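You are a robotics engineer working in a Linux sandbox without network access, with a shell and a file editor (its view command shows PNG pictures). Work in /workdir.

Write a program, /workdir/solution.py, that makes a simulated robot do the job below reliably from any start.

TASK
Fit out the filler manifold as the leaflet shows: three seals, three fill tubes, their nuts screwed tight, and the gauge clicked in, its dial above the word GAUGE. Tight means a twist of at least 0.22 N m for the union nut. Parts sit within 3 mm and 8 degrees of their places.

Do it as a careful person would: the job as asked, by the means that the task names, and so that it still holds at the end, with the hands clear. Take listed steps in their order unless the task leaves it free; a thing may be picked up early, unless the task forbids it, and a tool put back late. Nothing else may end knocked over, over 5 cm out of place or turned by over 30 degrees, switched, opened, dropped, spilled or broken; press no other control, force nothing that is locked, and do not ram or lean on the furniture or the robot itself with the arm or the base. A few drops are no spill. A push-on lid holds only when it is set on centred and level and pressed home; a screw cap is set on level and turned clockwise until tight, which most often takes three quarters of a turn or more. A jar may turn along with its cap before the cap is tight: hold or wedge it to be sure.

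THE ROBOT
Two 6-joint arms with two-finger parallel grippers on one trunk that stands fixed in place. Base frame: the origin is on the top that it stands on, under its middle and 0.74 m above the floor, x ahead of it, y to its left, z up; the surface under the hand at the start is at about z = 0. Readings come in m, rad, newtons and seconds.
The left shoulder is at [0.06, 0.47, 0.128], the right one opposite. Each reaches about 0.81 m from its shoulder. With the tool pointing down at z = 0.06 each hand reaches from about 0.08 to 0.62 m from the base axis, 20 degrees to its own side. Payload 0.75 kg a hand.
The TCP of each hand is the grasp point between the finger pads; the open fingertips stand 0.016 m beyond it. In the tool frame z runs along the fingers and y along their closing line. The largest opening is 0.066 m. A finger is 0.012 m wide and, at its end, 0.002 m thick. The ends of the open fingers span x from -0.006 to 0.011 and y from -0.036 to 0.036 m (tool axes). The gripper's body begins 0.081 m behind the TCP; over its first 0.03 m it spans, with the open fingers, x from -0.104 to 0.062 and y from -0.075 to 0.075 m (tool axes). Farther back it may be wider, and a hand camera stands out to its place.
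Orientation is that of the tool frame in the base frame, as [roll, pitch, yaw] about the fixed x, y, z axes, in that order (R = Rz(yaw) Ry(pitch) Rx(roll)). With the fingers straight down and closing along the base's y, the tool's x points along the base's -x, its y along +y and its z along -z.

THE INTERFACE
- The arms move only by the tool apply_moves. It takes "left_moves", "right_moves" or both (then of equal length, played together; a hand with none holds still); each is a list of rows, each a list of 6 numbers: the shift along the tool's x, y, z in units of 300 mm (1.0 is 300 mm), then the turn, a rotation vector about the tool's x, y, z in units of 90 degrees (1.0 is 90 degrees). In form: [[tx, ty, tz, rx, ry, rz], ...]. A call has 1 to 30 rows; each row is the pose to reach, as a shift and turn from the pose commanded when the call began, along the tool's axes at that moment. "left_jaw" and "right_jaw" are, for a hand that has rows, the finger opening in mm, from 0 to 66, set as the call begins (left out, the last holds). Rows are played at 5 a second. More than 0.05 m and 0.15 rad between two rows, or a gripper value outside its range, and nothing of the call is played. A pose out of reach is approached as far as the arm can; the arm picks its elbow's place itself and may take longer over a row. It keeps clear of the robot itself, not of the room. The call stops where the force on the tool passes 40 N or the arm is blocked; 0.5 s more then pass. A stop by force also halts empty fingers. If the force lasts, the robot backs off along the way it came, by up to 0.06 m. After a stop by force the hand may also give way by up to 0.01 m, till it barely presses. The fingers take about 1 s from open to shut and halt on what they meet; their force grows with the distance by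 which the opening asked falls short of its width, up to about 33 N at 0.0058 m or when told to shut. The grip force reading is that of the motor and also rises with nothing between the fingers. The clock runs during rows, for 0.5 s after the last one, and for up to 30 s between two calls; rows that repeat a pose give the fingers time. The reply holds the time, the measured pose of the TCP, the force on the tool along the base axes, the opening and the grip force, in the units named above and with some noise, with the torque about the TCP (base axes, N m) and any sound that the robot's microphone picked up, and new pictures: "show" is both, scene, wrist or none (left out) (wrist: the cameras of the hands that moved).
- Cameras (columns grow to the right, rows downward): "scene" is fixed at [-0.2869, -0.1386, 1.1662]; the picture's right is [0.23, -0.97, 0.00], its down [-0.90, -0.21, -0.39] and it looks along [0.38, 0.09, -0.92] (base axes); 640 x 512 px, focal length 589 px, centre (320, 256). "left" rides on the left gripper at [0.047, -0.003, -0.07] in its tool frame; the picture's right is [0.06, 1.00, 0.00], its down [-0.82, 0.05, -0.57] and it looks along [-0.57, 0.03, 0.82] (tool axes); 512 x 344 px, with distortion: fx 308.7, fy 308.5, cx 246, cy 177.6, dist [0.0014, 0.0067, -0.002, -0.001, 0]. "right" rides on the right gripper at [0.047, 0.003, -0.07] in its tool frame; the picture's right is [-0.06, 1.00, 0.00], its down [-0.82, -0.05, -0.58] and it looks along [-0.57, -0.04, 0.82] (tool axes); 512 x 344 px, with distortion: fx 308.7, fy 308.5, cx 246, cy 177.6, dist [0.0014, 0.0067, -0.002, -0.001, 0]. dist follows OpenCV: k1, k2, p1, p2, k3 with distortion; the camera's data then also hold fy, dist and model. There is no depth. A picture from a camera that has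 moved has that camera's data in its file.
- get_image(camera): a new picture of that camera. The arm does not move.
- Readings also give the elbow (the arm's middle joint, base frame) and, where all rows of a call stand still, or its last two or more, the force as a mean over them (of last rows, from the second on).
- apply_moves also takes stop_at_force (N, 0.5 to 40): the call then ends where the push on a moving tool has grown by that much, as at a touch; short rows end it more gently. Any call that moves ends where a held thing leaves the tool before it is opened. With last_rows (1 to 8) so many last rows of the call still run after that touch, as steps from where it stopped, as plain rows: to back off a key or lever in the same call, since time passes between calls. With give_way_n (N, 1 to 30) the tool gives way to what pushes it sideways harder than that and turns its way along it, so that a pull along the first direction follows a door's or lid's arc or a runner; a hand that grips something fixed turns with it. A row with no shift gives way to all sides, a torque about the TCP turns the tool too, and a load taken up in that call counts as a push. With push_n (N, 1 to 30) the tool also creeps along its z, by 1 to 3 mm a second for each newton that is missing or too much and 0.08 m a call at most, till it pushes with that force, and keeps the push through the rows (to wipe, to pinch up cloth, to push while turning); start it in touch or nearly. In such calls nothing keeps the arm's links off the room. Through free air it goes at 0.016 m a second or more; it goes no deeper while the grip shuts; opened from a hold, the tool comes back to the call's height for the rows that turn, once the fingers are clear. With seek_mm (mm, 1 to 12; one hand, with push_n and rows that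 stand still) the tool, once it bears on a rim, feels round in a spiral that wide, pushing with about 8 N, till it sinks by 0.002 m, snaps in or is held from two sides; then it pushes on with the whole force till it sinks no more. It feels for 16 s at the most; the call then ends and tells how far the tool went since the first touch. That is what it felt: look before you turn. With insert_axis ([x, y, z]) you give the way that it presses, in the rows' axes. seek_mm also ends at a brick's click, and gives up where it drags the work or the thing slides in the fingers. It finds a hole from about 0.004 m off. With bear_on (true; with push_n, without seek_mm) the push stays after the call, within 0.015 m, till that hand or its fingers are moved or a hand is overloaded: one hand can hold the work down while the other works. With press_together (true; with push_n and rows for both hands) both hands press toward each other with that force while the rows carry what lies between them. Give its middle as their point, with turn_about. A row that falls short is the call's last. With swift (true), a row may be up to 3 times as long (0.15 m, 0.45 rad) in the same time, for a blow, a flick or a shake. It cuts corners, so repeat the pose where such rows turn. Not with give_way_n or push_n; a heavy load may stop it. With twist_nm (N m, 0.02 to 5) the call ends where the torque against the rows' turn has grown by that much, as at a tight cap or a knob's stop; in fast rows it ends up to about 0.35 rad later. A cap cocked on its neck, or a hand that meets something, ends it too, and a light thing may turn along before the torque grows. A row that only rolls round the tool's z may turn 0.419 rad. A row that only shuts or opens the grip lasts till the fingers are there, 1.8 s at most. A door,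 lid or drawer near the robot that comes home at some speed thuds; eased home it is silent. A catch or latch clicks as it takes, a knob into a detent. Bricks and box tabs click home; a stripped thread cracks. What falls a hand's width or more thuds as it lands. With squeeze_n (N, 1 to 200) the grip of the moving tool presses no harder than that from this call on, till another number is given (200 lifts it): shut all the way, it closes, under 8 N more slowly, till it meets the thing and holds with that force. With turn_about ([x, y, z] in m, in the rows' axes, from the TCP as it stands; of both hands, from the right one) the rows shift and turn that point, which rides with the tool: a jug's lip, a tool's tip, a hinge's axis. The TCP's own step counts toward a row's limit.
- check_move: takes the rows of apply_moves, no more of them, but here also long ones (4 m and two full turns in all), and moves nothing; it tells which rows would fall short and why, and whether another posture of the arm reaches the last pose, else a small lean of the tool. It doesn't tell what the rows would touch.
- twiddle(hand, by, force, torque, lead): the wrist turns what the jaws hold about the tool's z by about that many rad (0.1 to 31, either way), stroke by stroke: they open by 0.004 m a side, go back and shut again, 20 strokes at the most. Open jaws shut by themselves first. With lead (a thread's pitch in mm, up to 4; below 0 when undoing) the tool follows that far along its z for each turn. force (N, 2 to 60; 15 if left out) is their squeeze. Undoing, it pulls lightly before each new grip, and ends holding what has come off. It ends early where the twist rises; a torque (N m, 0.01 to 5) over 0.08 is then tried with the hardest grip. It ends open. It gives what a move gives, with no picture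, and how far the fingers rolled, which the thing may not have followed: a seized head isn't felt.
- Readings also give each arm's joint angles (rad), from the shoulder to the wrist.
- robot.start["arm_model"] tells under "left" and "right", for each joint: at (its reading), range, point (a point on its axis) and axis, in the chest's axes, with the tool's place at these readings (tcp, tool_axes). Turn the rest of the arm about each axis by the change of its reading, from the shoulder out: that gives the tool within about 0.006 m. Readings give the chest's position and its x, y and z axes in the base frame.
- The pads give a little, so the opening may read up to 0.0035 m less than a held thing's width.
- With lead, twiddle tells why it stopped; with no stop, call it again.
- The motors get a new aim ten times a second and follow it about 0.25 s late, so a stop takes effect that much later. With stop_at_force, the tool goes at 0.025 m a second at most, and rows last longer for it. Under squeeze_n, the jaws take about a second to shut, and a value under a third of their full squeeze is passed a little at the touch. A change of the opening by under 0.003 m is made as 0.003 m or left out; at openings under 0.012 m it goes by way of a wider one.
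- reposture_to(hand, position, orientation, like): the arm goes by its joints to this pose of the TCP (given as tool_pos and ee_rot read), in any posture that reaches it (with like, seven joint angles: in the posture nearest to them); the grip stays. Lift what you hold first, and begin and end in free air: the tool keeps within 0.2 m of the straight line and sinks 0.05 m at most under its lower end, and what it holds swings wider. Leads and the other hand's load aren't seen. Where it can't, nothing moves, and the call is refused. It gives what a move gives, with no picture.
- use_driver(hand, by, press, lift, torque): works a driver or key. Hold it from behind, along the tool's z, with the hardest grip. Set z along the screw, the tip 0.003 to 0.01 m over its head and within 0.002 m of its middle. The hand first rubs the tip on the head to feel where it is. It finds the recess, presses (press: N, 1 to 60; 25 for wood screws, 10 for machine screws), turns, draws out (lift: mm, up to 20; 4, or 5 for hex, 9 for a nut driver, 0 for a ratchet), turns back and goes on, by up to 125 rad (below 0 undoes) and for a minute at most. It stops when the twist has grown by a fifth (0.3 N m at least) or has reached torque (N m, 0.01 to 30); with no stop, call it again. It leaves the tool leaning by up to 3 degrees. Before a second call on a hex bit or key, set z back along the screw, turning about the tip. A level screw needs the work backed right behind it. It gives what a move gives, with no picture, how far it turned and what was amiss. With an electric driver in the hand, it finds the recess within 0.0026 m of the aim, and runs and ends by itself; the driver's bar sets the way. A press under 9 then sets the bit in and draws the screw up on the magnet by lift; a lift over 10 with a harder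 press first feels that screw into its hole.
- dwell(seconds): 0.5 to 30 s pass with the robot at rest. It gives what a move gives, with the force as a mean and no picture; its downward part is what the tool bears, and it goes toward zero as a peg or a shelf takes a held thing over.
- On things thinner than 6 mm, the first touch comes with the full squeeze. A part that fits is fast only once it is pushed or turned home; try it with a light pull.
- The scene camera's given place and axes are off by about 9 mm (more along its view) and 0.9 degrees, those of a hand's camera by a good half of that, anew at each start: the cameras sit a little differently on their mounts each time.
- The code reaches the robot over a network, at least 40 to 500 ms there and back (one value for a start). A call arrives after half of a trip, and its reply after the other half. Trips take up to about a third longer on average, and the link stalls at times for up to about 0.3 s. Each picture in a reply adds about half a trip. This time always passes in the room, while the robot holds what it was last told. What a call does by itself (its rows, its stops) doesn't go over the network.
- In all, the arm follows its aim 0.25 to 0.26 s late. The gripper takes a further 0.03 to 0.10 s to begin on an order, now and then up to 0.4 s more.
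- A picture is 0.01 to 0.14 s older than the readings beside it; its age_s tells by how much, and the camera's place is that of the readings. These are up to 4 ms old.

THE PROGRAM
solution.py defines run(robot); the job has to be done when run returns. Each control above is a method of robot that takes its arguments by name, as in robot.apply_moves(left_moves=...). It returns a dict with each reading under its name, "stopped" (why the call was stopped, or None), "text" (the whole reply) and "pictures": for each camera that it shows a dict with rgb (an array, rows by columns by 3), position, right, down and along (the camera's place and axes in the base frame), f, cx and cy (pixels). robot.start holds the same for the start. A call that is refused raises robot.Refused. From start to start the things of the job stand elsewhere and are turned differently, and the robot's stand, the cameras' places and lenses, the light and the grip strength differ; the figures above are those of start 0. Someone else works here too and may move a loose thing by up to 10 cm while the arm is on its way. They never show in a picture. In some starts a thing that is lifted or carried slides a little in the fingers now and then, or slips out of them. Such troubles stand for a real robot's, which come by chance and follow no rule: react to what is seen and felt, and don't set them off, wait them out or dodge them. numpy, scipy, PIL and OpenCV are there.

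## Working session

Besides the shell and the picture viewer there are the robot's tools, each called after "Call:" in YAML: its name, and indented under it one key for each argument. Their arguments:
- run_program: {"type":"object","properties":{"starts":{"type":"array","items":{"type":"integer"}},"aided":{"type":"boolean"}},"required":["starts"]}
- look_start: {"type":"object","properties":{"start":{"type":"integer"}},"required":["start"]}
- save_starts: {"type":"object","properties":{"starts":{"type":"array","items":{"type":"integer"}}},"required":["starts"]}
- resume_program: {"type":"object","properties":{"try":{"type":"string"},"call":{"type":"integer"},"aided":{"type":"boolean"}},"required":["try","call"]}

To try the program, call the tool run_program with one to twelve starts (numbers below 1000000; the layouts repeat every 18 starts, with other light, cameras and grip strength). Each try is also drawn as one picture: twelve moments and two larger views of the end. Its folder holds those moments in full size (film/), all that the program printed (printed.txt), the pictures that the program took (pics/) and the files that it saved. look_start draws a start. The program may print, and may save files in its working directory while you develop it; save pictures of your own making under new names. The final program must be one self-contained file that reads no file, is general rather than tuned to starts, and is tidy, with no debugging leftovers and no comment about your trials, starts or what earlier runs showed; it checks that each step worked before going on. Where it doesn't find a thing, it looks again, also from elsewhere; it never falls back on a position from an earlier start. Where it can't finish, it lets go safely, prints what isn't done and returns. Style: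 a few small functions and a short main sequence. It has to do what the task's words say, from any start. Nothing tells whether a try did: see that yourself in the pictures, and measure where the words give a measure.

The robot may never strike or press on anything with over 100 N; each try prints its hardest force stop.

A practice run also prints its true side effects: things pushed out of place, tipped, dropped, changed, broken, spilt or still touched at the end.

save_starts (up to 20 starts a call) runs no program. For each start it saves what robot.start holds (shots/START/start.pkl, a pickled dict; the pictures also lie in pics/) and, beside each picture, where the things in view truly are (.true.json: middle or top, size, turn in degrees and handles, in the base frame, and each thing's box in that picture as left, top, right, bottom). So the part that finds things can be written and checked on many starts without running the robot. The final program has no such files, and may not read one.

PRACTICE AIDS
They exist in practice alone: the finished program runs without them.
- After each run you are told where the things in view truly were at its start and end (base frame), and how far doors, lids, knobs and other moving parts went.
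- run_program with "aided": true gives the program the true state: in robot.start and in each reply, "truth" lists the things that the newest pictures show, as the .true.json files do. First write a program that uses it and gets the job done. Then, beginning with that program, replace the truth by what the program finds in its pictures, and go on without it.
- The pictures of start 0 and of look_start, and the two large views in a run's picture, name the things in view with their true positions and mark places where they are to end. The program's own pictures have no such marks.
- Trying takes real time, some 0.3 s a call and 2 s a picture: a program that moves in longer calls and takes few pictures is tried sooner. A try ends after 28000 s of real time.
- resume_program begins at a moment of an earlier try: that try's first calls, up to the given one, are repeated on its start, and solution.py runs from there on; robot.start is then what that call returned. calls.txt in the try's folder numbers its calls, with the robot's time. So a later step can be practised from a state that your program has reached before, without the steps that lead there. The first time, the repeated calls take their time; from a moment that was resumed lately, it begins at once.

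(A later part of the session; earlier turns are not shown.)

```bash
cd /workdir; ls; ls dev src runs | head -120; wc -l src/*.py
```

```text
__pycache__
dev
pics
runs
shots
solution.py
src
start0
v
dev:
V.pkl
V2.pkl
base.py
build.sh
data.py
e1.py
e2.py
e3.py
e4.py
err.py
err2.py
exp.py
fing.py
fing2.py
fr.py
full.py
g1.py
g2.py
hook.py
kin.py
lib.py
man.py
man2.py
mont.py
n.sh
names.py
ov.py
p1.py
p2.py
p3.py
p4.py
p5.py
p6.py
plot.py
recal.py
show.py
sub.py
sv.py
t1.py
t10.py
t11.py
t12.py
t13.py
t14.py
t15.py
t2.py
t3.py
t4.py
t5.py
t6.py
t7.py
t8.py
t9.py
tri.py
u1.py
u2.py
u3.py
u4.py
u5.py
vis.py
world.py
x1.py
x2.py
x3.py
x4.py
x5.py
x6.py
x7.py
x8.py

runs:
002_start13
003_start0
004_start0
004_start6
004_start7
007_start0
008_start9
009_start0
009_start13
009_start5
009_start9
010_start0
010_start13
010_start9
011_start0
011_start9
012_start0
013_start0
014_start0
015_start0
016_start0
017_start0
018_start0
019_start0
020_start0
021_start0
022_start0
023_start0
024_start0
026_start1
026_start2
026_start3
026_start4
026_start5
026_start6
027_start0
028_start11
028_start12
028_start19
028_start20
028_start21
028_start23
028_start24
028_start27
028_start31
028_start33
028_start34
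028_start35
  186 src/a_space.py
  205 src/b_arm.py
  240 src/c_vision.py
  163 src/d_models.py
  159 src/e_calib.py
  113 src/f_survey.py
  293 src/g_handle.py
  177 src/h_job.py
 1536 total
```

```bash
cd /workdir; cat src/a_space.py src/b_arm.py
```

```text
"""Fits out the filler manifold: three seals, three fill tubes, three union nuts and the gauge.

Each arm calibrates itself on the manifold with its hand camera. Things are found by matching models
to those pictures, and paths are planned round them. Lengths are in m and angles in rad, in the base
frame; the tables of part dimensions are in mm.
"""
import collections
import contextlib
import functools
import itertools

import cv2
import numpy as np
from scipy.optimize import least_squares
from scipy.sparse.csgraph import dijkstra
from scipy.spatial.transform import Rotation

MM = 1e-3
DEG = np.pi / 180
X, Y, Z = np.eye(3)
RANDOM = np.random.default_rng(0)


class Trouble(Exception):
    """A step did not work."""


# ---------------------------------------------------------------- poses and solids

def rot(vector):
    vector = np.asarray(vector, float)
    return Rotation.from_rotvec(vector.reshape(-1, 3)).as_matrix().reshape(vector.shape + (3,))


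def turn_of(T):
    return Rotation.from_matrix(T[..., :3, :3].reshape(-1, 3, 3)).as_rotvec().reshape(T.shape[:-2] + (3,))


def pose(place=(0, 0, 0), axes=np.eye(3)):
    place = np.asarray(place, float)
    T = np.zeros(np.broadcast_shapes(place.shape[:-1], axes.shape[:-2]) + (4, 4))
    T[..., :3, :3], T[..., :3, 3], T[..., 3, 3] = axes, place, 1
    return T


def flat_pose(x, y, yaw=0.0):
    x, y, yaw = np.broadcast_arrays(x, y, yaw)
    return pose(np.stack([x, y, 0 * x], -1), rot(yaw[..., None] * Z))


def from_twist(twist):
    return pose(twist[..., :3], rot(twist[..., 3:]))


def to_twist(T):
    return np.concatenate([T[..., :3, 3], turn_of(T)], -1)


def inv(T):
    return np.linalg.inv(T)


def apply(T, points):
    return points @ np.swapaxes(T[..., :3, :3], -1, -2) + T[..., None, :3, 3]


def norm(vectors):
    return np.linalg.norm(vectors, axis=-1)


def grid(*axes):
    return np.stack(np.meshgrid(*axes, indexing='ij'), -1).reshape(-1, len(axes))


def box(xs, ys, zs):
    """A solid is its frame and its half sizes with a rounding radius; this one from limits in mm."""
    limits = np.array([xs, ys, zs]) * MM
    return pose(limits.mean(1)), np.r_[np.ptp(limits, axis=1) / 2, 0]


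def rod(a, b, radius):
    """A cylinder between two points, all in mm."""
    a, b = np.array(a) * MM, np.array(b) * MM
    axes = Rotation.align_vectors([b - a], [Z])[0].as_matrix()
    return pose((a + b) / 2, axes), np.array([0, 0, norm(b - a) / 2, radius * MM])


def placed(T, solids):
    return [(T @ frame, size) for frame, size in solids]


def distance(points, solids):
    """Signed distance from each point to the nearest solid."""
    def join(a, b):
        return np.hypot(np.maximum(a, 0), np.maximum(b, 0)) + np.minimum(np.maximum(a, b), 0)

    flat = points.reshape(-1, 3).T.astype(np.float32)
    nearest = np.full(flat.shape[1], np.inf, np.float32)
    for frame, size in solids:
        frame, size = frame.astype(np.float32), size.astype(np.float32)
        x, y, z = np.abs(frame[:3, :3].T @ (flat - frame[:3, 3:])) - size[:3, None]
        nearest = np.minimum(nearest, join(join(x, y) - size[3], z))
    return nearest.reshape(points.shape[:-1])


def in_sight(eye, points, solids):
    way = eye - points
    steps = np.geomspace(0.004, 0.3, 28)
    steps = np.minimum(steps / norm(way)[:, None], 1)
    return distance(points[:, None] + steps[..., None] * way[:, None], solids).min(1) > -0.3 * MM


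# ---------------------------------------------------------------- kinematics

UPPER_ARM = np.array([0.05955, 0, 0.3])
FOREARM = 0.3
HAND = 0.1997
WRIST_TO_TOOL = rot(Y * np.pi / 2)
JOINT_LOW = np.array([-2.6, -1.3, 0.45, -2.4, 0.25, -3.0])
JOINT_HIGH = np.array([2.6, 1.18, 3.0, 2.4, 2.15, 3.0])

# Spreads of what the calibration finds: joint zeros, give under load, the foot's pose and the tool's mount.
ERROR_SPREAD = np.r_[[0.05] * 6, [0.005] * 4, [0.006] * 3, 0.008, 0.008, 1e-6, [0.001] * 3, [0.005] * 3]


def shoulder(side):
    return np.array([0.06, 0.47 * side, 0.128])


def chain(q, side):
    """The tool's pose and each joint's point and axis, for joint angles q (side: left 1, right -1)."""
    links = [shoulder(side), 0 * X, UPPER_ARM, FOREARM * X, 0 * X, 0 * X]
    local = np.array([-side * Z, Y, Y, -side * X, Y, -side * X])
    turns = rot((q - [0, 0, np.pi / 2, 0, 0, 0])[..., None] * local)
    R, p = np.broadcast_to(np.eye(3), q.shape[:-1] + (3, 3)), 0
    points, axes = [], []
    for j in range(6):
        p = p + R @ links[j]
        points.append(p)
        axes.append(R @ local[j])
        R = R @ turns[..., j, :, :]
    R = R @ WRIST_TO_TOOL
    return pose(p + HAND * R[..., 2], R), np.stack(points, -2), np.stack(axes, -2)


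def solve_chain(T, side):
    """Joint angles for tool poses, elbow up; a pose beyond reach gives an elbow out of range."""
    x, y, z = np.moveaxis(T[..., :3, 3] - HAND * T[..., :3, 2] - shoulder(side), -1, 0)
    upper, kink = norm(UPPER_ARM), np.arctan2(UPPER_ARM[0], UPPER_ARM[2])
    bend = np.arccos(np.clip((x * x + y * y + z * z - upper ** 2 - FOREARM ** 2) / (2 * upper * FOREARM), -1, 1))
    lean = np.arctan2(np.hypot(x, y), z) - np.arctan2(FOREARM * np.sin(bend), upper + FOREARM * np.cos(bend))
    heading = np.arctan2(y, x)
    forearm = rot(heading[..., None] * Z) @ rot((lean + bend - np.pi / 2)[..., None] * Y)
    M = np.swapaxes(forearm, -1, -2) @ T[..., :3, :3] @ WRIST_TO_TOOL.T
    return np.stack([-side * heading, lean - kink, bend + kink, -side * np.arctan2(M[..., 1, 0], -M[..., 2, 0]),
                     np.arccos(np.clip(M[..., 0, 0], -1, 1)), -side * np.arctan2(M[..., 0, 1], M[..., 0, 2])], -1)


def gravity_torque(q, side):
    tool, points, axes = chain(q, side)
    hand = apply(tool, np.array([[-0.015, 0, -0.1]]))[..., 0, :]
    torque = np.zeros(q.shape)
    for joints, weight, centre in ((2, 9, points[..., 2, :]), (3, 6, points[..., 4, :]), (5, 7, hand)):
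        torque[..., :joints] += (np.cross(centre[..., None, :] - points, -weight * Z) * axes).sum(-1)[..., :joints]
    return torque


def joint_errors(q, side, errors):
    """How far the joints truly lie from their readings."""
    return errors[:6] + np.r_[0, errors[6:10], 0] * gravity_torque(q, side)


def foot_error(side, errors):
    return pose(shoulder(side)) @ from_twist(errors[10:16]) @ pose(-shoulder(side))


def true_pose(q, side, errors):
    return foot_error(side, errors) @ chain(q + joint_errors(q, side, errors), side)[0] @ from_twist(errors[16:])


def tool_axes(yaw, pitch=0.0):
    """Fingers down and the camera toward yaw; pitch then swings the fingertips toward the camera's side."""
    yaw, pitch = np.broadcast_arrays(yaw, pitch)
    return rot(yaw[..., None] * Z) @ rot(-pitch[..., None] * Y) @ np.diag([1.0, -1, -1])


# ---------------------------------------------------------------- the arm

OPEN = 0.066

# Balls (x, y, z, radius) in the tool frame; a finger's y counts from its pad.
FINGER_BALLS = MM * np.array([
    (1, 1.5, 13, 3), (6.5, 1.5, 13, 3), (-1, 3, 4, 4.5), (7, 4, 4, 5), (-6, 6, -10, 7), (7, 8, -10, 8),
    (-11, 9, -28, 10), (11, 11, -28, 11), (-12, 12, -52, 14), (12, 12, -52, 14)])
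HAND_BALLS = MM * np.array([
    (-80, 0, -113, 33), (0, -58, -90, 23), (0, 58, -90, 23), (52, 0, -84, 18), (0, -30, -90, 23), (0, 0, -90, 23),
    (0, 30, -90, 23), (-45, 0, -125, 22), (0, 0, -125, 36), (0, 0, -160, 34), (0, 0, -200, 38)])
NO_BALLS = np.zeros((0, 4))

# How far a joint trails its command: by gravity (per N m), by friction, and by friction that grows with gravity.
SAG = MM * np.array([0, 2.5, 2.3, 13, 2, 0])
FRICTION = MM * np.array([2.2, 3.8, 8, 2.8, 3.5, 2.7])
LOADED_FRICTION = MM * np.array([0, 1.5, 0, 0, 0, 0])
STIFFNESS = np.array([43, 265, 227, 10.4, 37, 10.4])


class Arm:
    """One arm: its readings, its calibration, and moves that allow for the friction of its joints."""

    def __init__(self, robot, name):
        self.robot, self.name, self.side = robot, name, 1 if name == 'left' else -1
        self.errors = np.zeros(len(ERROR_SPREAD))
        self.sightings, self.pictures = [], []
        self.load, self.heard = NO_BALLS, ''
        self.read(robot.start)
        self.eye = inv(chain(self.q, self.side)[0]) @ camera_pose(robot.start['pictures'][name])
        self.forget_aim()

    def read(self, reply):
        axes = Rotation.from_euler('xyz', reply[self.name + '_ee_rot']).as_matrix()
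        self.q = solve_chain(pose(reply[self.name + '_tool_pos'], axes), self.side)
        self.width = reply[self.name + '_grip_width']
        self.reply = reply
        self.heard += str(reply.get('heard', ''))

    def lag(self, q, way):
        """Command minus reading of joints at q that last moved this way (from -1 to 1)."""
        torque = gravity_torque(q, self.side)
        return way * (FRICTION + LOADED_FRICTION * np.abs(torque)) - SAG * torque

    def forget_aim(self):
        """After a move of the robot's own, the command is known only from the readings."""
        self.aim = self.q + self.lag(self.q, 0)

    def tool(self, q=None):
        return true_pose(self.q if q is None else q, self.side, self.errors)

    def joints(self, T):
        """The readings at which the tool truly has these poses."""
        q = solve_chain(inv(foot_error(self.side, self.errors)) @ T @ inv(from_twist(self.errors[16:])), self.side)
        q = q - joint_errors(q - self.errors[:6], self.side, self.errors)
        q[..., 5] = (q[..., 5] + np.pi) % (2 * np.pi) - np.pi
        return q

    def slack(self, q):
        """How far the nearest joint is from its limit."""
        both = np.stack([q, q + self.errors[:6]])
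        return np.minimum(both - JOINT_LOW, JOINT_HIGH - both).min((0, -1))

    def solids(self):
        _, points, _ = chain(self.q + self.errors[:6], self.side)
        return [rod(points[1] / MM, points[2] / MM, 50), rod(points[2] / MM, points[4] / MM, 50),
                *placed(self.tool(), [box((-104, 70), (-80, 80), (-240, 16))])]

    def clearance(self, q, solids, width=None, load=None):
        """The least gap between the arm, with what it holds, and the solids or the arm itself."""
        finger = FINGER_BALLS + [0, (self.width if width is None else width) / 2, 0, 0]
        balls = np.vstack([HAND_BALLS, finger, finger * [1, -1, 1, 1], self.load if load is None else load])
        points = apply(foot_error(self.side, self.errors), chain(q + self.errors[:6], self.side)[1])
        hand = apply(self.tool(q), balls[:, :3])
        share = np.array([0, 0.2, 0.4, 0.6, 0.8])[:, None]
        elbow = points[..., 2:3, :]
        links = np.concatenate([elbow + share * (points[..., 4:5, :] - elbow),
                                elbow + share[1:3] * (points[..., 1:2, :] - elbow)], -2)
        radii = np.array([0.05, 0.04, 0.035, 0.035, 0.032, 0.045, 0.045])
        own = norm(hand[..., :4, None, :] - links[..., None, :, :]) - balls[:4, 3:] - radii
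        gaps = distance(np.concatenate([hand, links[..., :6, :]], -2), solids) - np.r_[balls[:, 3], radii[:6]]
        return np.minimum(gaps.min(-1), own.min((-1, -2)) + 0.01)

    def send(self, aims, jaw=None, **options):
        """Plays commanded joint angles, one row each."""
        if jaw is not None:
            options[self.name + '_jaw'] = float(jaw / MM)
        for first in range(0, len(aims), 20):
            part = aims[first:first + 20]
            steps = inv(chain(self.aim, self.side)[0]) @ chain(part, self.side)[0]
            rows = to_twist(steps) / np.repeat([0.3, np.pi / 2], 3)
            shown = options if first + 20 >= len(aims) else {**options, 'show': 'none'}
            self.read(self.robot.apply_moves(**{self.name + '_moves': rows.tolist()}, **shown))
            self.aim = part[-1]
            if self.reply['stopped'] or np.abs(self.aim - self.q).max() > 0.2:
                self.aim = self.q
                raise Trouble(f"the {self.name} arm was held up: {self.reply['stopped'] or 'out of reach'}")
            if 'out of reach' in self.reply['text']:
                self.forget_aim()

    def follow(self, path, rest=1, push=None, point=0 * X, **options):
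        """Moves through joint readings; each joint's command leads by the lag that it has to overcome.

        With push, the move may end in touch, and the point that rides with the tool bears down with that force.
        """
        steps = np.diff(np.vstack([self.q, path]), axis=0)
        aims = path + self.lag(path, np.clip(steps * len(path) / (2 * MM), -1, 1))
        aims -= (push or 0) * self.jacobian(point)[2] / STIFFNESS
        self.send(np.vstack([aims] + [aims[-1]] * rest), **options)
        if push is None:
            self.aim = self.aim - 0.5 * np.clip(path[-1] - self.q, -0.012, 0.012)

    def jacobian(self, point):
        _, points, axes = chain(self.q + self.errors[:6], self.side)
        return np.hstack([np.cross(axes, apply(self.tool(), point[None]) - points), axes]).T

    def nudge(self, goal, point=0 * X, **options):
        """A fine move of a point that rides with the tool; it spares the elbow, and gives up some tilt for that."""
        weights = np.array([1, 1, 0.5, 0.04, 0.04, 0.02])
        wanted = weights * np.r_[-self.miss(goal, point), turn_of(goal @ inv(self.tool()))]
        slopes = weights[:, None] * self.jacobian(point)
        damping = np.array([0.02, 0.02, 0.02 if np.abs(self.joints(goal) - self.q)[2] > 0.018 else 1, 0.04, 0.02, 0.02])
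        step = np.linalg.solve(slopes.T @ slopes + np.diag(damping ** 2), slopes.T @ wanted)
        self.follow((self.q + step)[None], point=point, **options)

    def hold(self, rows, **options):
        self.send(np.tile(self.aim, (rows, 1)), **options)

    def line(self, start, goal, step):
        """Joint readings along the straight way between two tool poses."""
        shift, turn = goal[:3, 3] - start[:3, 3], turn_of(goal @ inv(start))
        count = int(max(norm(shift) / step, norm(turn) / (4 * step))) + 1
        share = np.arange(1, count + 1)[:, None] / count
        return self.joints(pose(start[:3, 3] + share * shift, rot(share * turn) @ start[:3, :3]))

    def glide(self, goal, step=0.012, **options):
        path = self.line(self.tool(), goal, step)
        if self.slack(path).min() < -0.035:
            raise Trouble(f'the {self.name} arm cannot reach there')
        self.follow(path, **options)

    def miss(self, goal, point=0 * X):
        """Where a point that rides with the tool is, less where it would be with the tool at the goal."""
        return (self.tool() - goal)[:3] @ np.r_[point, 1]

    def settle(self, goal, point=0 * X, within=0.5 * MM, tries=8):
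        for k in range(tries):
            self.nudge(goal, point)
            if norm(self.miss(goal, point) * [1, 1, 0.3]) < within:
                break
        note('settle', k + 1, self.miss(goal, point) / MM)
        if norm(self.miss(goal, point)) > 5 * MM:
            raise Trouble(f'the {self.name} arm fell short')

    def travel(self, goal, solids, step=0.035, **options):
        """Goes to joint readings by a way that keeps clear of the solids."""
        corners = find_way(self, goal, solids)
        path = []
        for a, b in zip(corners, corners[1:]):
            tools = chain(np.linspace(a, b, 21), self.side)[0]
            moves = to_twist(inv(tools[:-1]) @ tools[1:])
            rows = 20 * max(norm(moves[:, :3]).max() / step, norm(moves[:, 3:]).max() / 0.115)
            path.extend(np.linspace(a, b, int(max(rows, np.abs(b - a).max() / 0.15)) + 2)[1:])
            path.append(b)
        self.follow(np.array(path[:-1]), **options)

    def view(self):
        return View(self.reply['pictures'][self.name], self.tool() @ self.eye, finger_outlines(self.eye, self.width))


def find_way(arm, goal, solids, margin=0.022):
    """Corners of a free way in joint space: a lazy search through random postures."""
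    ends = np.array([arm.q, goal])
    room = arm.clearance(ends, solids) - 0.002

    def free(a, b):
        q = np.linspace(a, b, int(norm((b - a) * weights) / 0.012) + 3)
        wanted = (room + 0.12 * norm((q[:, None] - ends) * weights)).min(1)
        return np.all(arm.clearance(q, solids) > np.minimum(wanted, margin))

    weights = np.array([0.5, 0.5, 0.4, 0.2, 0.2, 0.1])
    if free(*ends):
        return ends
    anchors = np.vstack([ends, ends * [1, 0, 0, 0, 0, 1] + [0, -0.7, 1.9, 0, 1.3, 0]])
    for spread in (0.2, 0.35, 0.6):
        nodes = RANDOM.dirichlet([0.4, 0.4, 0.2, 0.2], 500) @ anchors + RANDOM.normal(0, spread, (500, 6)) * RANDOM.random((500, 1))
        nodes = np.vstack([ends, nodes[(arm.slack(nodes) > 0) & (arm.clearance(nodes, solids) > margin)][:120]])
        cost = norm((nodes[:, None] - nodes) * weights) + 0.03
        checked = {}
        for _ in range(500):
            after = dijkstra(cost, indices=1, return_predecessors=True)[1]
            if after[0] < 0:
                break
            way = [0]
            while way[-1] != 1:
                way.append(after[way[-1]])
            for a, b in zip(way, way[1:]):
                if not checked.get((a, b)) and not checked.setdefault((a, b), free(nodes[a], nodes[b])):
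                    cost[a, b] = cost[b, a] = 0
                    break
            else:
                return nodes[way]
    raise Trouble(f'the {arm.name} arm has no free way')
```

```bash
cd /workdir; cat src/c_vision.py src/d_models.py
```

```text
# ---------------------------------------------------------------- pictures and models

# Channels in which edges are sought (ANY: a step of any colour, either way), and kinds of surface for a model's marks.
RED, GREY, BLUISH, YELLOWISH, BACKDROP, ANY = range(6)
TABLE, LIGHT, DARK, BLUE, BRASS, PALE, PLAIN = range(7)

FINGER_OUTLINE = MM * np.array([(15.3, 17.8, -20), (8.7, 0, 15.9), (-1.5, -0.15, 15.3), (-14.6, 3.55, -20.15)])
SCATTER = np.pad(RANDOM.normal(size=(2500, 6)), ((1, 0), (0, 1)))


def camera_pose(picture):
    axes = Rotation.from_matrix(np.array([picture['right'], picture['down'], picture['along']]).T)
    return pose(picture['position'], axes.as_matrix())


def finger_outlines(eye, width):
    """The part of a hand picture that each finger hides, as corners in the camera's frame."""
    c, a, b, d = FINGER_OUTLINE + Y * width / 2
    outline = np.array([b, a, c, c + 0.2 * Y, 2 * d - b + 0.2 * Y, 2 * d - b])
    return [apply(inv(eye), outline * [1, side, 1]) for side in (1, -1)]


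def ramp(value, low, high):
    return np.clip((value - low) / (high - low), 0, 1)


def sample(image, pixels):
    shape, flat = pixels.shape[:-1], pixels.reshape(-1, 2).astype(np.float32)
    padded = np.pad(flat, ((0, -len(flat) % 256 + 256), (0, 0))).reshape(-1, 256, 2)
    values = cv2.remap(image, padded, None, cv2.INTER_LINEAR, borderMode=cv2.BORDER_CONSTANT)
    return values.reshape((-1,) + image.shape[2:])[:len(flat)].reshape(shape + image.shape[2:])


class View:
    """A picture with its camera's pose; what the fingers hide is masked."""

    def __init__(self, picture, camera, hidden=()):
        self.picture, self.camera, self.hidden = picture, camera, list(hidden)
        free = np.pad(np.ones(np.array(picture['rgb'].shape[:2]) - 4, np.uint8), 2)
        for outline in hidden:
            corners = outline[:, :2] / outline[:, 2:] * picture['f'] + [picture['cx'], picture['cy']]
            cv2.fillPoly(free, [np.int32(corners.clip(-30000, 30000))], 0)
        self.free = cv2.erode(free, np.ones((5, 5)))

    @functools.lru_cache(8)
    def layers(self):
        """The channels in which edges are sought, and how likely each kind of surface is."""
        r, g, b = np.moveaxis(cv2.GaussianBlur(self.picture['rgb'].astype(np.float32), (0, 0), 0.6), -1, 0)
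        grey, teal = (r + g + b) / 3, (g + b) / 2 - r
        blue = ramp((b - g) / (grey + 12), 0.15, 0.28) * ramp((b - g) / np.maximum(b - r, 5), 0.33, 0.48)
        brass, tint = ramp((r - b) / (grey + 12), 0.3, 0.55), teal / (grey + 12) * (1 - blue)
        bench = (tint > 0.15) & (grey > 40)
        typical, level = (np.median(tint[bench]), np.percentile(grey[bench], 60)) if bench.sum() > 2000 else (0.33, 75)
        table, shade = ramp(tint, 0.35 * float(typical), 0.75 * float(typical)), grey / float(level)
        plain = 1 - np.maximum.reduce([table, blue, brass])
        dark = np.maximum(plain * ramp(shade, 1.25, 0.95), ramp(shade, 0.65, 0.45))
        return ([r, grey, b - g, r - b, np.maximum(2 * teal, grey - 0.8 * float(level)), np.dstack([r, g, b])],
                [table * ramp(shade, 0.35, 0.55), plain * ramp(shade, 1.15, 1.5), dark, blue, brass, plain * ramp(shade, 0.8, 1.15),
                 np.maximum(plain, dark)])

    def without(self, solids):
        """The same view with known solids masked too."""
        outlines = []
        for frame, size in solids:
            corners = grid(*[np.linspace(-1, 1, 7)] * 3) * (size[:3] + [size[3], size[3], 0])
            corners = apply(inv(self.camera) @ frame, corners)
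            corners = corners[corners[:, 2] > 0.02]
            if len(corners):
                outlines.append(corners[cv2.convexHull(np.float32(corners[:, :2] / corners[:, 2:]), returnPoints=False)[:, 0]])
        return View(self.picture, self.camera, self.hidden + outlines)

    def pixels(self, points):
        local = (points - self.camera[:3, 3]) @ self.camera[:3, :3]
        x, y = np.moveaxis(np.clip(local[..., :2] / np.maximum(local[..., 2:], 1e-4), -2, 2), -1, 0)
        k1, k2, p1, p2, k3 = self.picture.get('dist', np.zeros(5))
        r2 = x * x + y * y
        gain = 1 + r2 * (k1 + r2 * (k2 + r2 * k3))
        u, v = x * gain + 2 * p1 * x * y + p2 * (r2 + 2 * x * x), y * gain + p1 * (r2 + 2 * y * y) + 2 * p2 * x * y
        f = self.picture['f']
        return np.stack([f * u + self.picture['cx'], self.picture.get('fy', f) * v + self.picture['cy']], -1)

    def eye_in(self, T):
        return (inv(T) @ self.camera)[:3, 3]

    def shows(self, points):
        return sample(self.free, self.pixels(points)) > 0

    def agreement(self, marks, T):
        """For each pose and mark: whether the picture shows that kind of surface there; hidden is 0.4."""
        pixels = self.pixels(apply(T, marks[:, :3]))
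        value = np.zeros(pixels.shape[:-1], np.float32)
        for kind in np.unique(marks[:, 3]).astype(int):
            value[..., marks[:, 3] == kind] = sample(self.layers()[1][kind], pixels[..., marks[:, 3] == kind, :])
        return np.where(sample(self.free, pixels) > 0, value, 0.4)

    def edge_pixels(self, edges, T):
        points = apply(T, edges[:, :3])
        pixels = self.pixels(points)
        along = self.pixels(points + 1e-4 * edges[:, 3:6] @ T[:3, :3].T) - pixels
        along /= norm(along)[:, None] + 1e-12
        return pixels, np.c_[along[:, 1], -along[:, 0]]

    def seek_edges(self, edges, T, reach):
        """For each edge point: the nearest strong step across it, its normal, and whether it is in view and found."""
        pixels, normals = self.edge_pixels(edges, T)
        steps = np.arange(-reach - 1, reach + 1.01, 0.5)
        slope = np.zeros((len(edges), len(steps) - 2), np.float32)
        for channel in np.unique(edges[:, 6]).astype(int):
            rows = edges[:, 6] == channel
            across, along = pixels[rows, None] + steps[:, None] * normals[rows, None], normals[rows, None, ::-1] * [1, -1]
            profile = sum(sample(self.layers()[0][channel], across + k * along) for k in (-1, 0, 1)) / 3
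            rise = profile[:, 2:] - profile[:, :-2]
            slope[rows] = np.abs(rise).max(-1) if channel == ANY else rise
        steps = steps[1:-1]
        peaks = np.where((slope[:, 1:-1] >= slope[:, 2:]) & (slope[:, 1:-1] > slope[:, :-2]), slope[:, 1:-1], 0)
        i, k = np.arange(len(edges)), np.argmax(peaks * np.exp(-0.5 * (steps[1:-1] / reach) ** 2), axis=1)
        a, b, c = slope[i, k], slope[i, k + 1], slope[i, k + 2]
        offset = steps[k + 1] + np.clip(0.25 * (a - c) / np.minimum(a - 2 * b + c, -1e-3), -0.5, 0.5)
        found = pixels + offset[:, None] * normals
        shown = sample(self.free, pixels) > 0
        return found, normals, shown, shown & (peaks[i, k] > 4) & (sample(self.free, found) > 0)


def line_edge(a, b, channel, count):
    """Edge points (place, direction, channel) from a to b in mm; the channel is higher on their left."""
    a, b = np.array(a) * MM, np.array(b) * MM
    share = (np.arange(count)[:, None] + 0.7) / (count + 0.4)
    return np.c_[a + share * (b - a), np.tile((b - a) / norm(b - a), (count, 1)), np.full(count, channel)]


def outline_edge(corners, channel, counts):
    ends = zip(corners, np.roll(corners, -1, 0), itertools.cycle(counts))
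    return np.vstack([line_edge(a, b, channel, count) for a, b, count in ends])


def level_outline(xs, ys, z, channel, counts):
    return outline_edge([(xs[0], ys[0], z), (xs[1], ys[0], z), (xs[1], ys[1], z), (xs[0], ys[1], z)], channel, counts)


def circle(centre, radius, count):
    angle = (np.arange(count) + 0.5) * 2 * np.pi / count
    return (np.array(centre) + radius * np.c_[np.cos(angle), np.sin(angle), 0 * angle]) * MM


def ring_edge(centre, radius, channel, count, hole=False):
    along = np.cross(Z, circle((0, 0, 0), 1 / MM, count))
    return np.c_[circle(centre, radius, count), -along if hole else along, np.full(count, channel)]


def silhouette(points, eye, channel, count, dark=False):
    """Edge points round the outline that a convex body shows to the eye."""
    facing = Rotation.align_vectors([Z], [points.mean(0) - eye])[0].apply(points - eye)
    hull = cv2.convexHull(np.float32(facing[:, :2] / facing[:, 2:]), clockwise=not dark, returnPoints=False)[:, 0]
    sides = points[np.roll(hull, -1)] - points[hull]
    lengths = norm(facing[np.roll(hull, -1), :2] - facing[hull, :2])
    spots = np.interp((np.arange(count) + 0.5) / count * lengths.sum(), np.r_[0, np.cumsum(lengths)], np.arange(len(hull) + 1))
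    side = spots.astype(int)
    return np.c_[points[hull[side]] + (spots - side)[:, None] * sides[side], sides[side] / norm(sides[side])[:, None], np.full(count, channel)]


def lathe(*rings):
    """Points on a round body from (radius, height) pairs in mm."""
    return np.vstack([circle((0, 0, z), radius, 48) for radius, z in rings])


def near_side(edges, eye):
    return edges[((eye - edges[:, :3]) * edges[:, :3])[:, :2].sum(1) > 0]


def marks(kind, points):
    points = np.reshape(points, (-1, 3))
    return np.c_[points, np.full(len(points), kind)]


def fit_edges(sights, T, spread, reaches=(6, 4, 2.5), pivot=np.eye(4), wide=False):
    """Refines a pose on (view, edge model) pairs; spread is how unsure its six parts are, at a pivot on the model.

    With wide, it begins from the best of many trial poses. A seventh unknown takes up how far bright things bloom.
    Returns the pose, the share of the edge points in view that it explains, and its covariance.
    """
    def moved(x):
        return T @ pivot @ from_twist(x[..., :6] * spread) @ inv(pivot)

    def residuals(x):
        return np.concatenate([((view.pixels(apply(moved(x), edges[:, :3])) - found) * normals).sum(-1)
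                               + 0.3 * x[..., 6:] * (edges[:, 6] != ANY) for view, edges, found, normals in matches], -1)

    x, spread = np.zeros(7), np.array(spread, float)
    for scale in (1.5, 0.4) if wide else ():
        trials = x + scale * SCATTER
        support = sum(edge_support(view, model(view.eye_in(moved(x))), moved(x), moved(trials)) for view, model in sights)
        x = trials[np.argmax(support * (1 - 0.008 * norm(trials) ** 2))]
    for reach in reaches:
        matches, in_view, now = [], 0, moved(x)
        for view, model in sights:
            edges = model(view.eye_in(now))
            found, normals, shown, good = view.seek_edges(edges, now, reach)
            matches.append((view, edges[good], found[good], normals[good]))
            in_view += shown.sum()
        for _ in range(4):
            trials = residuals(x + 1e-3 * np.eye(8, 7, -1))
            error, slopes = trials[0], (trials[1:] - trials[0]) / 1e-3
            weights = 1 / (error ** 2 + (reach / 5) ** 2)
            information = (slopes * weights) @ slopes.T + np.eye(7)
            x = x - np.linalg.solve(information, (slopes * weights) @ error + x)
    share = np.sum(np.abs(residuals(x)) < 0.9) / max(in_view, 12)
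    return moved(x), share, inv(information)[:6, :6] * np.outer(spread, spread)


def edge_support(view, edges, T, trials):
    """How much edge the picture shows along the model's edges at each trial pose near T."""
    normals, total = view.edge_pixels(edges, T)[1], 0
    for channel in np.unique(edges[:, 6]).astype(int):
        image = np.log(np.maximum(view.layers()[0][RED if channel == ANY else channel], 0) + 20)
        image = cv2.GaussianBlur(image, (0, 0), 2)
        slopes = np.dstack([cv2.Sobel(image, -1, 1, 0), cv2.Sobel(image, -1, 0, 1)]) * view.free[..., None] / 8
        rows = edges[:, 6] == channel
        steps = (sample(slopes, view.pixels(apply(trials, edges[rows, :3]))) * normals[rows]).sum(-1)
        total += np.clip(np.abs(steps) if channel == ANY else steps, 0, 0.04).sum(-1)
    return total


def search(view, model_marks, step, yaws, least, count, height=0.0):
    """Distinct upright poses on the bench at which a model's marks agree with the picture, best first."""
    anchor = model_marks[0, :3] + height * Z
    spots = grid(np.arange(-0.25, 0.7, step), np.arange(-0.75, 0.7, step), [anchor[2]])
    pixels = view.pixels(spots)
    spots = spots[sample(view.layers()[1][int(model_marks[0, 3])] * view.free, pixels) > 0.6]
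    poses = (pose(spots)[:, None] @ pose(axes=rot(np.outer(yaws, Z))) @ pose(-model_marks[0, :3])).reshape(-1, 4, 4)
    for used, keep in ((5, 8000), (12, 2000), (len(model_marks), 2000)):
        scores = view.agreement(model_marks[:used], poses).mean(-1)
        best = np.argsort(-scores)[:keep]
        poses, scores = poses[best], scores[best]
    poses, found = poses[scores > least], []
    while len(poses) and len(found) < count:
        found.append(poses[0])
        poses = poses[norm(poses[:, :3, 3] - poses[0, :3, 3]) > 0.02]
    return found


# ---------------------------------------------------------------- the station and its parts

# Marks and edges are what pictures show of a thing; step and yaws are how it is sought, spread how unsure that leaves it.
Model = collections.namedtuple('Model', 'name marks edges solids step yaws spread', defaults=[(4 * MM, 4 * MM, 1.2 * MM, 1e-4, 1e-4, 1e-4)])
FULL_TURN = np.arange(-180, 180, 5) * DEG
HALF_TURN = np.arange(-90, 90, 3) * DEG

PORTS = MM * np.array([(0, 75, 150), (0, 0, 150), (0, -75, 150)])
SOCKET = MM * np.array([0, -145, 160])

MANIFOLD_SOLIDS = [
    box((-50, 50), (-189.6, 149.6), (0, 7.4)), box((-25, 25), (-175, 135), (105.7, 137.5)),
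    rod((0, -160, 0), (0, -160, 110), 10), rod((0, 120, 0), (0, 120, 110), 10),
    rod((0, 135, 123), (0, 152, 123), 13), rod((0, 152, 123), (0, 158, 123), 26), rod((0, -145, 137), (0, -145, 160), 10.8),
    *[rod((0, y, 137), (0, y, 150), 15) for y in (75, 0, -75)]]
MANIFOLD_MARKS = np.vstack([
    marks(BRASS, MM * np.array([0, -152, 160])), marks(LIGHT, MM * grid([0], [38, -110, -38, 110], [137.5])),
    marks(DARK, PORTS - 0.003 * Z), marks(BRASS, circle((0, -145, 160), 7.5, 4)),
    marks(LIGHT, MM * grid([-17, 17], [-165, -110, -38, 38, 110], [137.5]))])
MANIFOLD_EDGES = np.vstack([
    level_outline((-25.1, 25.1), (-175, 135), 137.5, RED, (8, 40)),
    level_outline((-49.9, 49.9), (-189.6, 149.6), 7.4, RED, (10, 30)),
    ring_edge((0, -145, 160.1), 10.8, YELLOWISH, 24)])
MANIFOLD_HOLES = np.vstack([ring_edge((0, -145, 159.2), 4.8, YELLOWISH, 12, hole=True),
                            *[ring_edge((0, y, 147.3), 6.8, GREY, 12, hole=True) for y in (75, 0, -75)]])
MANIFOLD_FRONT = np.vstack([
    line_edge((-25.1, -175, 105.7), (-25.1, 135, 105.7), RED, 30),
    *[outline_edge([(-25.1, y + w, 115.3), (-25.1, y - w, 115.3), (-25.1, y - w, 126.8), (-25.1, y + w, 126.8)], RED, (4, 2))
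      for y, w in ((75, 20.1), (0, 20.1), (-75, 20.1), (-145, 18.1))]])

WALL = box((390, 900), (-1500, 1500), (0, 1200))
ROBOT_SOLIDS = [
    box((-2000, 2000), (-2000, 2000), (-100, 0)), rod((0, 0, 0), (0, 0, 55), 52), rod((0, 0, 0), (-8, 0, 100), 36),
    rod((0, 0, 60), (-200, 0, 610), 30),
    *[solid for y in (470, -470) for solid in (rod((60, y, 0), (60, y, 26), 118), rod((60, y, 0), (60, y, 160), 88),
                                               box((-160, 60), (y - 55, y + 55), (0, 85)))]]


def manifold_edges(eye):
    front = MANIFOLD_FRONT if (-0.025 - eye[0]) > 0.25 * norm(eye - PORTS[1]) else MANIFOLD_FRONT[:0]
    edges = np.vstack([MANIFOLD_EDGES, front])
    near_lip = (edges[:, 6] == YELLOWISH) & (((edges[:, :3] - SOCKET) * (eye - SOCKET))[:, :2].sum(1) > 0)
    return np.vstack([edges[in_sight(eye, edges[:, :3], MANIFOLD_SOLIDS) & ~near_lip], MANIFOLD_HOLES])


def finger_edges(width):
    sides = []
    for side in (1, -1):
        corners = (FINGER_OUTLINE + Y * width / 2)[::-side] * [1, side, 1] / MM
        sides += [line_edge(a, b, BACKDROP, count) for a, b, count in zip(corners, corners[1:], (14, 5, 14))]
    return np.vstack(sides)


def visible(edges, solids):
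    return lambda eye: edges[in_sight(eye, edges[:, :3], solids)]


RACK_SOLIDS = [box((-110, 110), (-35, 35), (0, 4.6)), box((-88, 88), (-18, 18), (0, 50.3))]
RACK_HOLES = MM * grid([-65, 0, 65], [0], [5.5])
RACK = Model('tube rack', np.vstack([
    marks(LIGHT, MM * grid([32, -32], [0], [50])), marks(LIGHT, MM * grid([-80, 80], [-10, 10], [50])),
    marks(LIGHT, MM * grid([-75, 0, 75], [-29, 29], [4])), marks(LIGHT, MM * grid([-103, 103], [0], [4])),
    marks(TABLE, MM * grid([-90, -30, 30, 90], [-47, 47], [0])), marks(TABLE, MM * grid([-121, 121], [-20, 20], [0]))]),
    visible(np.vstack([level_outline((-110.2, 110.2), (-35.2, 35.2), 4.6, RED, (20, 8)),
                       level_outline((-88, 88), (-18, 18), 50.3, RED, (20, 6))]), RACK_SOLIDS), RACK_SOLIDS, 0.005, HALF_TURN)

STAND_SOLIDS = [box((-35, 35), (-35, 35), (0, 5)), rod((0, 0, 0), (0, 0, 30.5), 16)]
STAND = Model('gauge stand', np.vstack([
    marks(DARK, MM * np.array([0, 0, 29])), marks(LIGHT, circle((0, 0, 30), 11, 6)),
    marks(LIGHT, level_outline((-30, 30), (-30, 30), 5, RED, [4])[:, :3]), marks(TABLE, circle((0, 0, 0), 50, 8))]),
    visible(np.vstack([level_outline((-34.5, 34.5), (-34.5, 34.5), 4.7, RED, [8]), ring_edge((0, 0, 30.6), 5.3, GREY, 8, hole=True)]),
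            STAND_SOLIDS), STAND_SOLIDS, 0.002, HALF_TURN[:30:2])

# The leaflet's frame is on its lower edge; it leans back toward +x.
LEAFLET_FACE = pose(axes=rot(29 * DEG * Y))
LEAFLET = Model('leaflet', np.vstack([
    marks(LIGHT, MM * np.array([6, 0, 10])), marks(TABLE, MM * grid([-14], [0, 70, -70], [0])),
    marks(LIGHT, MM * grid([6], [70, -70, 140, -140, 200, -200], [10])), marks(TABLE, MM * grid([-14], [140, -140, 200, -200], [0])),
    marks(LIGHT, apply(LEAFLET_FACE, MM * grid([0], [-200, -100, 0, 100, 200], [60, 140]))),
    marks(TABLE, MM * grid([0, 15], [-228, 228], [0]))]),
    lambda eye: outline_edge([(14, 210, 25), (0, 210, 0), (0, -210, 0), (14, -210, 25)], RED, (4, 30, 4, 0)),
    [box((0, 195), (-215, 215), (0, 6)), *placed(LEAFLET_FACE, [box((-2, 30), (-215, 215), (0, 305))]),
     box((100, 195), (-215, 215), (0, 170))], 0.008, HALF_TURN[12:-12])


def seal_edges(eye):
    outline = silhouette(lathe((11, 0.6), (12, 1.8), (12, 9.5), (11.3, 10)), eye, BLUISH, 40)
    return np.vstack([outline, near_side(ring_edge((0, 0, 10), 6.8, BLUISH, 20, hole=True), eye)])


def seal_top_edges(eye):
    """Without the foot, which a port mirrors."""
    edges = seal_edges(eye)
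    return edges[edges[:, 2] > 5 * MM]


SEAL = Model('seal', np.vstack([marks(BLUE, circle((0, 0, 10), 9.5, 8)), marks(BLUE, circle((0, 0, 5), 9.5, 4))]),
             seal_edges, [rod((0, 0, 0), (0, 0, 10), 12)], 0.002, [0])

NUT = Model('nut', np.vstack([marks(PALE, circle((0, 0, 24), 13, 4)), marks(DARK, circle((0, 0, 24), 2, 3)),
                              marks(PALE, circle((0, 0, 24), 16, 6)), marks(TABLE, circle((0, 0, 12), 36, 8))]),
            lambda eye: np.vstack([ring_edge((0, 0, 24), 19.4, RED, 32), near_side(ring_edge((0, 0, 24), 7, RED, 20, hole=True), eye)]),
            [rod((0, 0, 0), (0, 0, 24), 20)], 0.002, [0])

# A tube's frame is at its lower end.
TUBE_SOLIDS = [rod((0, 0, 0), (0, 0, 165), 6), rod((0, 0, 136), (0, 0, 139), 12)]


def tube_edges(eye):
    stub = silhouette(lathe((6, 141), (6, 162.5), (4.9, 165)), eye, ANY, 30)
    edges = np.vstack([ring_edge((0, 0, 165), 3.8, GREY, 16, hole=True), stub[stub[:, 2] > 0.142],
                       silhouette(lathe((12, 136), (12, 139)), eye, ANY, 36)])
    return edges[in_sight(eye, edges[:, :3], TUBE_SOLIDS)]


def whole_tube_edges(eye):
    side = 6 * np.cross(Z, eye) / np.hypot(*eye[:2])
    low = np.vstack([near_side(ring_edge((0, 0, 1), 6, ANY, 28), eye),
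                     *[line_edge(way * side + 3 * Z, way * side + 70 * Z, ANY, 10) for way in (1, -1)]])
    hidden = distance(eye + (low[:, :3] - eye) * ((eye[2] - 0.1375) / (eye[2] - low[:, 2:3])), TUBE_SOLIDS[1:]) < 0.7 * MM
    return np.vstack([tube_edges(eye), low[~hidden]])


TUBE = Model('tube', np.vstack([marks(DARK, MM * np.array([0, 0, 165])), marks(LIGHT, circle((0, 0, 140), 9.5, 6))]),
             tube_edges, TUBE_SOLIDS, 0.002, [0], (3 * MM, 3 * MM, 0.4 * MM, 1e-4, 1e-4, 1e-4))

# The gauge's frame is under the middle of its case as it lies on its dial, with the stem toward +x.
ALONG_STEM = pose(12 * MM * Z, rot(Y * np.pi / 2))
GAUGE_SOLIDS = [rod((0, 0, 0), (0, 0, 24), 25), rod((24, 0, 12), (39, 0, 12), 8.5), rod((39, 0, 12), (54, 0, 12), 4)]
GAUGE_BODIES = [(lathe((25.2, 0), (25.2, 5.5), (24.9, 23.2), (24.2, 24)), BACKDROP, 48),
                (apply(ALONG_STEM, np.vstack([circle((0, 0, z), 9.8, 6) for z in (23, 39)])[:, [1, 0, 2]]), YELLOWISH, 30),
                (apply(ALONG_STEM, lathe((4, 39), (4, 52), (2.6, 54))), YELLOWISH, 24)]


def gauge_edges(eye):
    """The outlines of case, hexagon and plug, and the line between the dark case and its bright bezel."""
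    bezel = near_side(ring_edge((0, 0, 5.5), 25, GREY, 48, hole=True), eye)
    found = [bezel[in_sight(eye, bezel[:, :3], GAUGE_SOLIDS) & (np.hypot(*eye[:2]) > abs(eye[2]))]]
    for i, (points, channel, count) in enumerate(GAUGE_BODIES):
        edges = silhouette(points, eye, channel, count, dark=i == 0)
        behind = edges[:, :3] + 0.012 * (edges[:, :3] - eye) / norm(edges[:, :3] - eye)[:, None]
        edges[(edges[:, 2] < 5.5 * MM) & (i == 0), 6] = ANY
        found.append(edges[in_sight(eye, behind, GAUGE_SOLIDS[:i] + GAUGE_SOLIDS[i + 1:])])
    return np.vstack(found)


GAUGE = Model('gauge', np.vstack([
    marks(BRASS, MM * np.array([(44, 0, 13), (36, 0, 16)])), marks(PLAIN, circle((0, 0, 24), 19, 8)),
    marks(BRASS, MM * np.array([(33, 5, 16), (33, -5, 16), (41, 0, 13), (47, 0, 13), (51, 0, 12)])),
    marks(TABLE, MM * np.array([(48, 14, 12), (48, -14, 12), (-42, 0, 12)]))]),
    gauge_edges, GAUGE_SOLIDS, 0.002, FULL_TURN, (4 * MM, 4 * MM, 2 * MM, 0.05, 0.05, 0.12))


class Part:
    """A part that lies loose (seat None), or stands in a seat."""

    def __init__(self, model, T, seat=None):
        self.model, self.pose, self.seat, self.fitted = model, T, seat, False

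    def solids(self):
        return placed(self.pose, self.model.solids)
```

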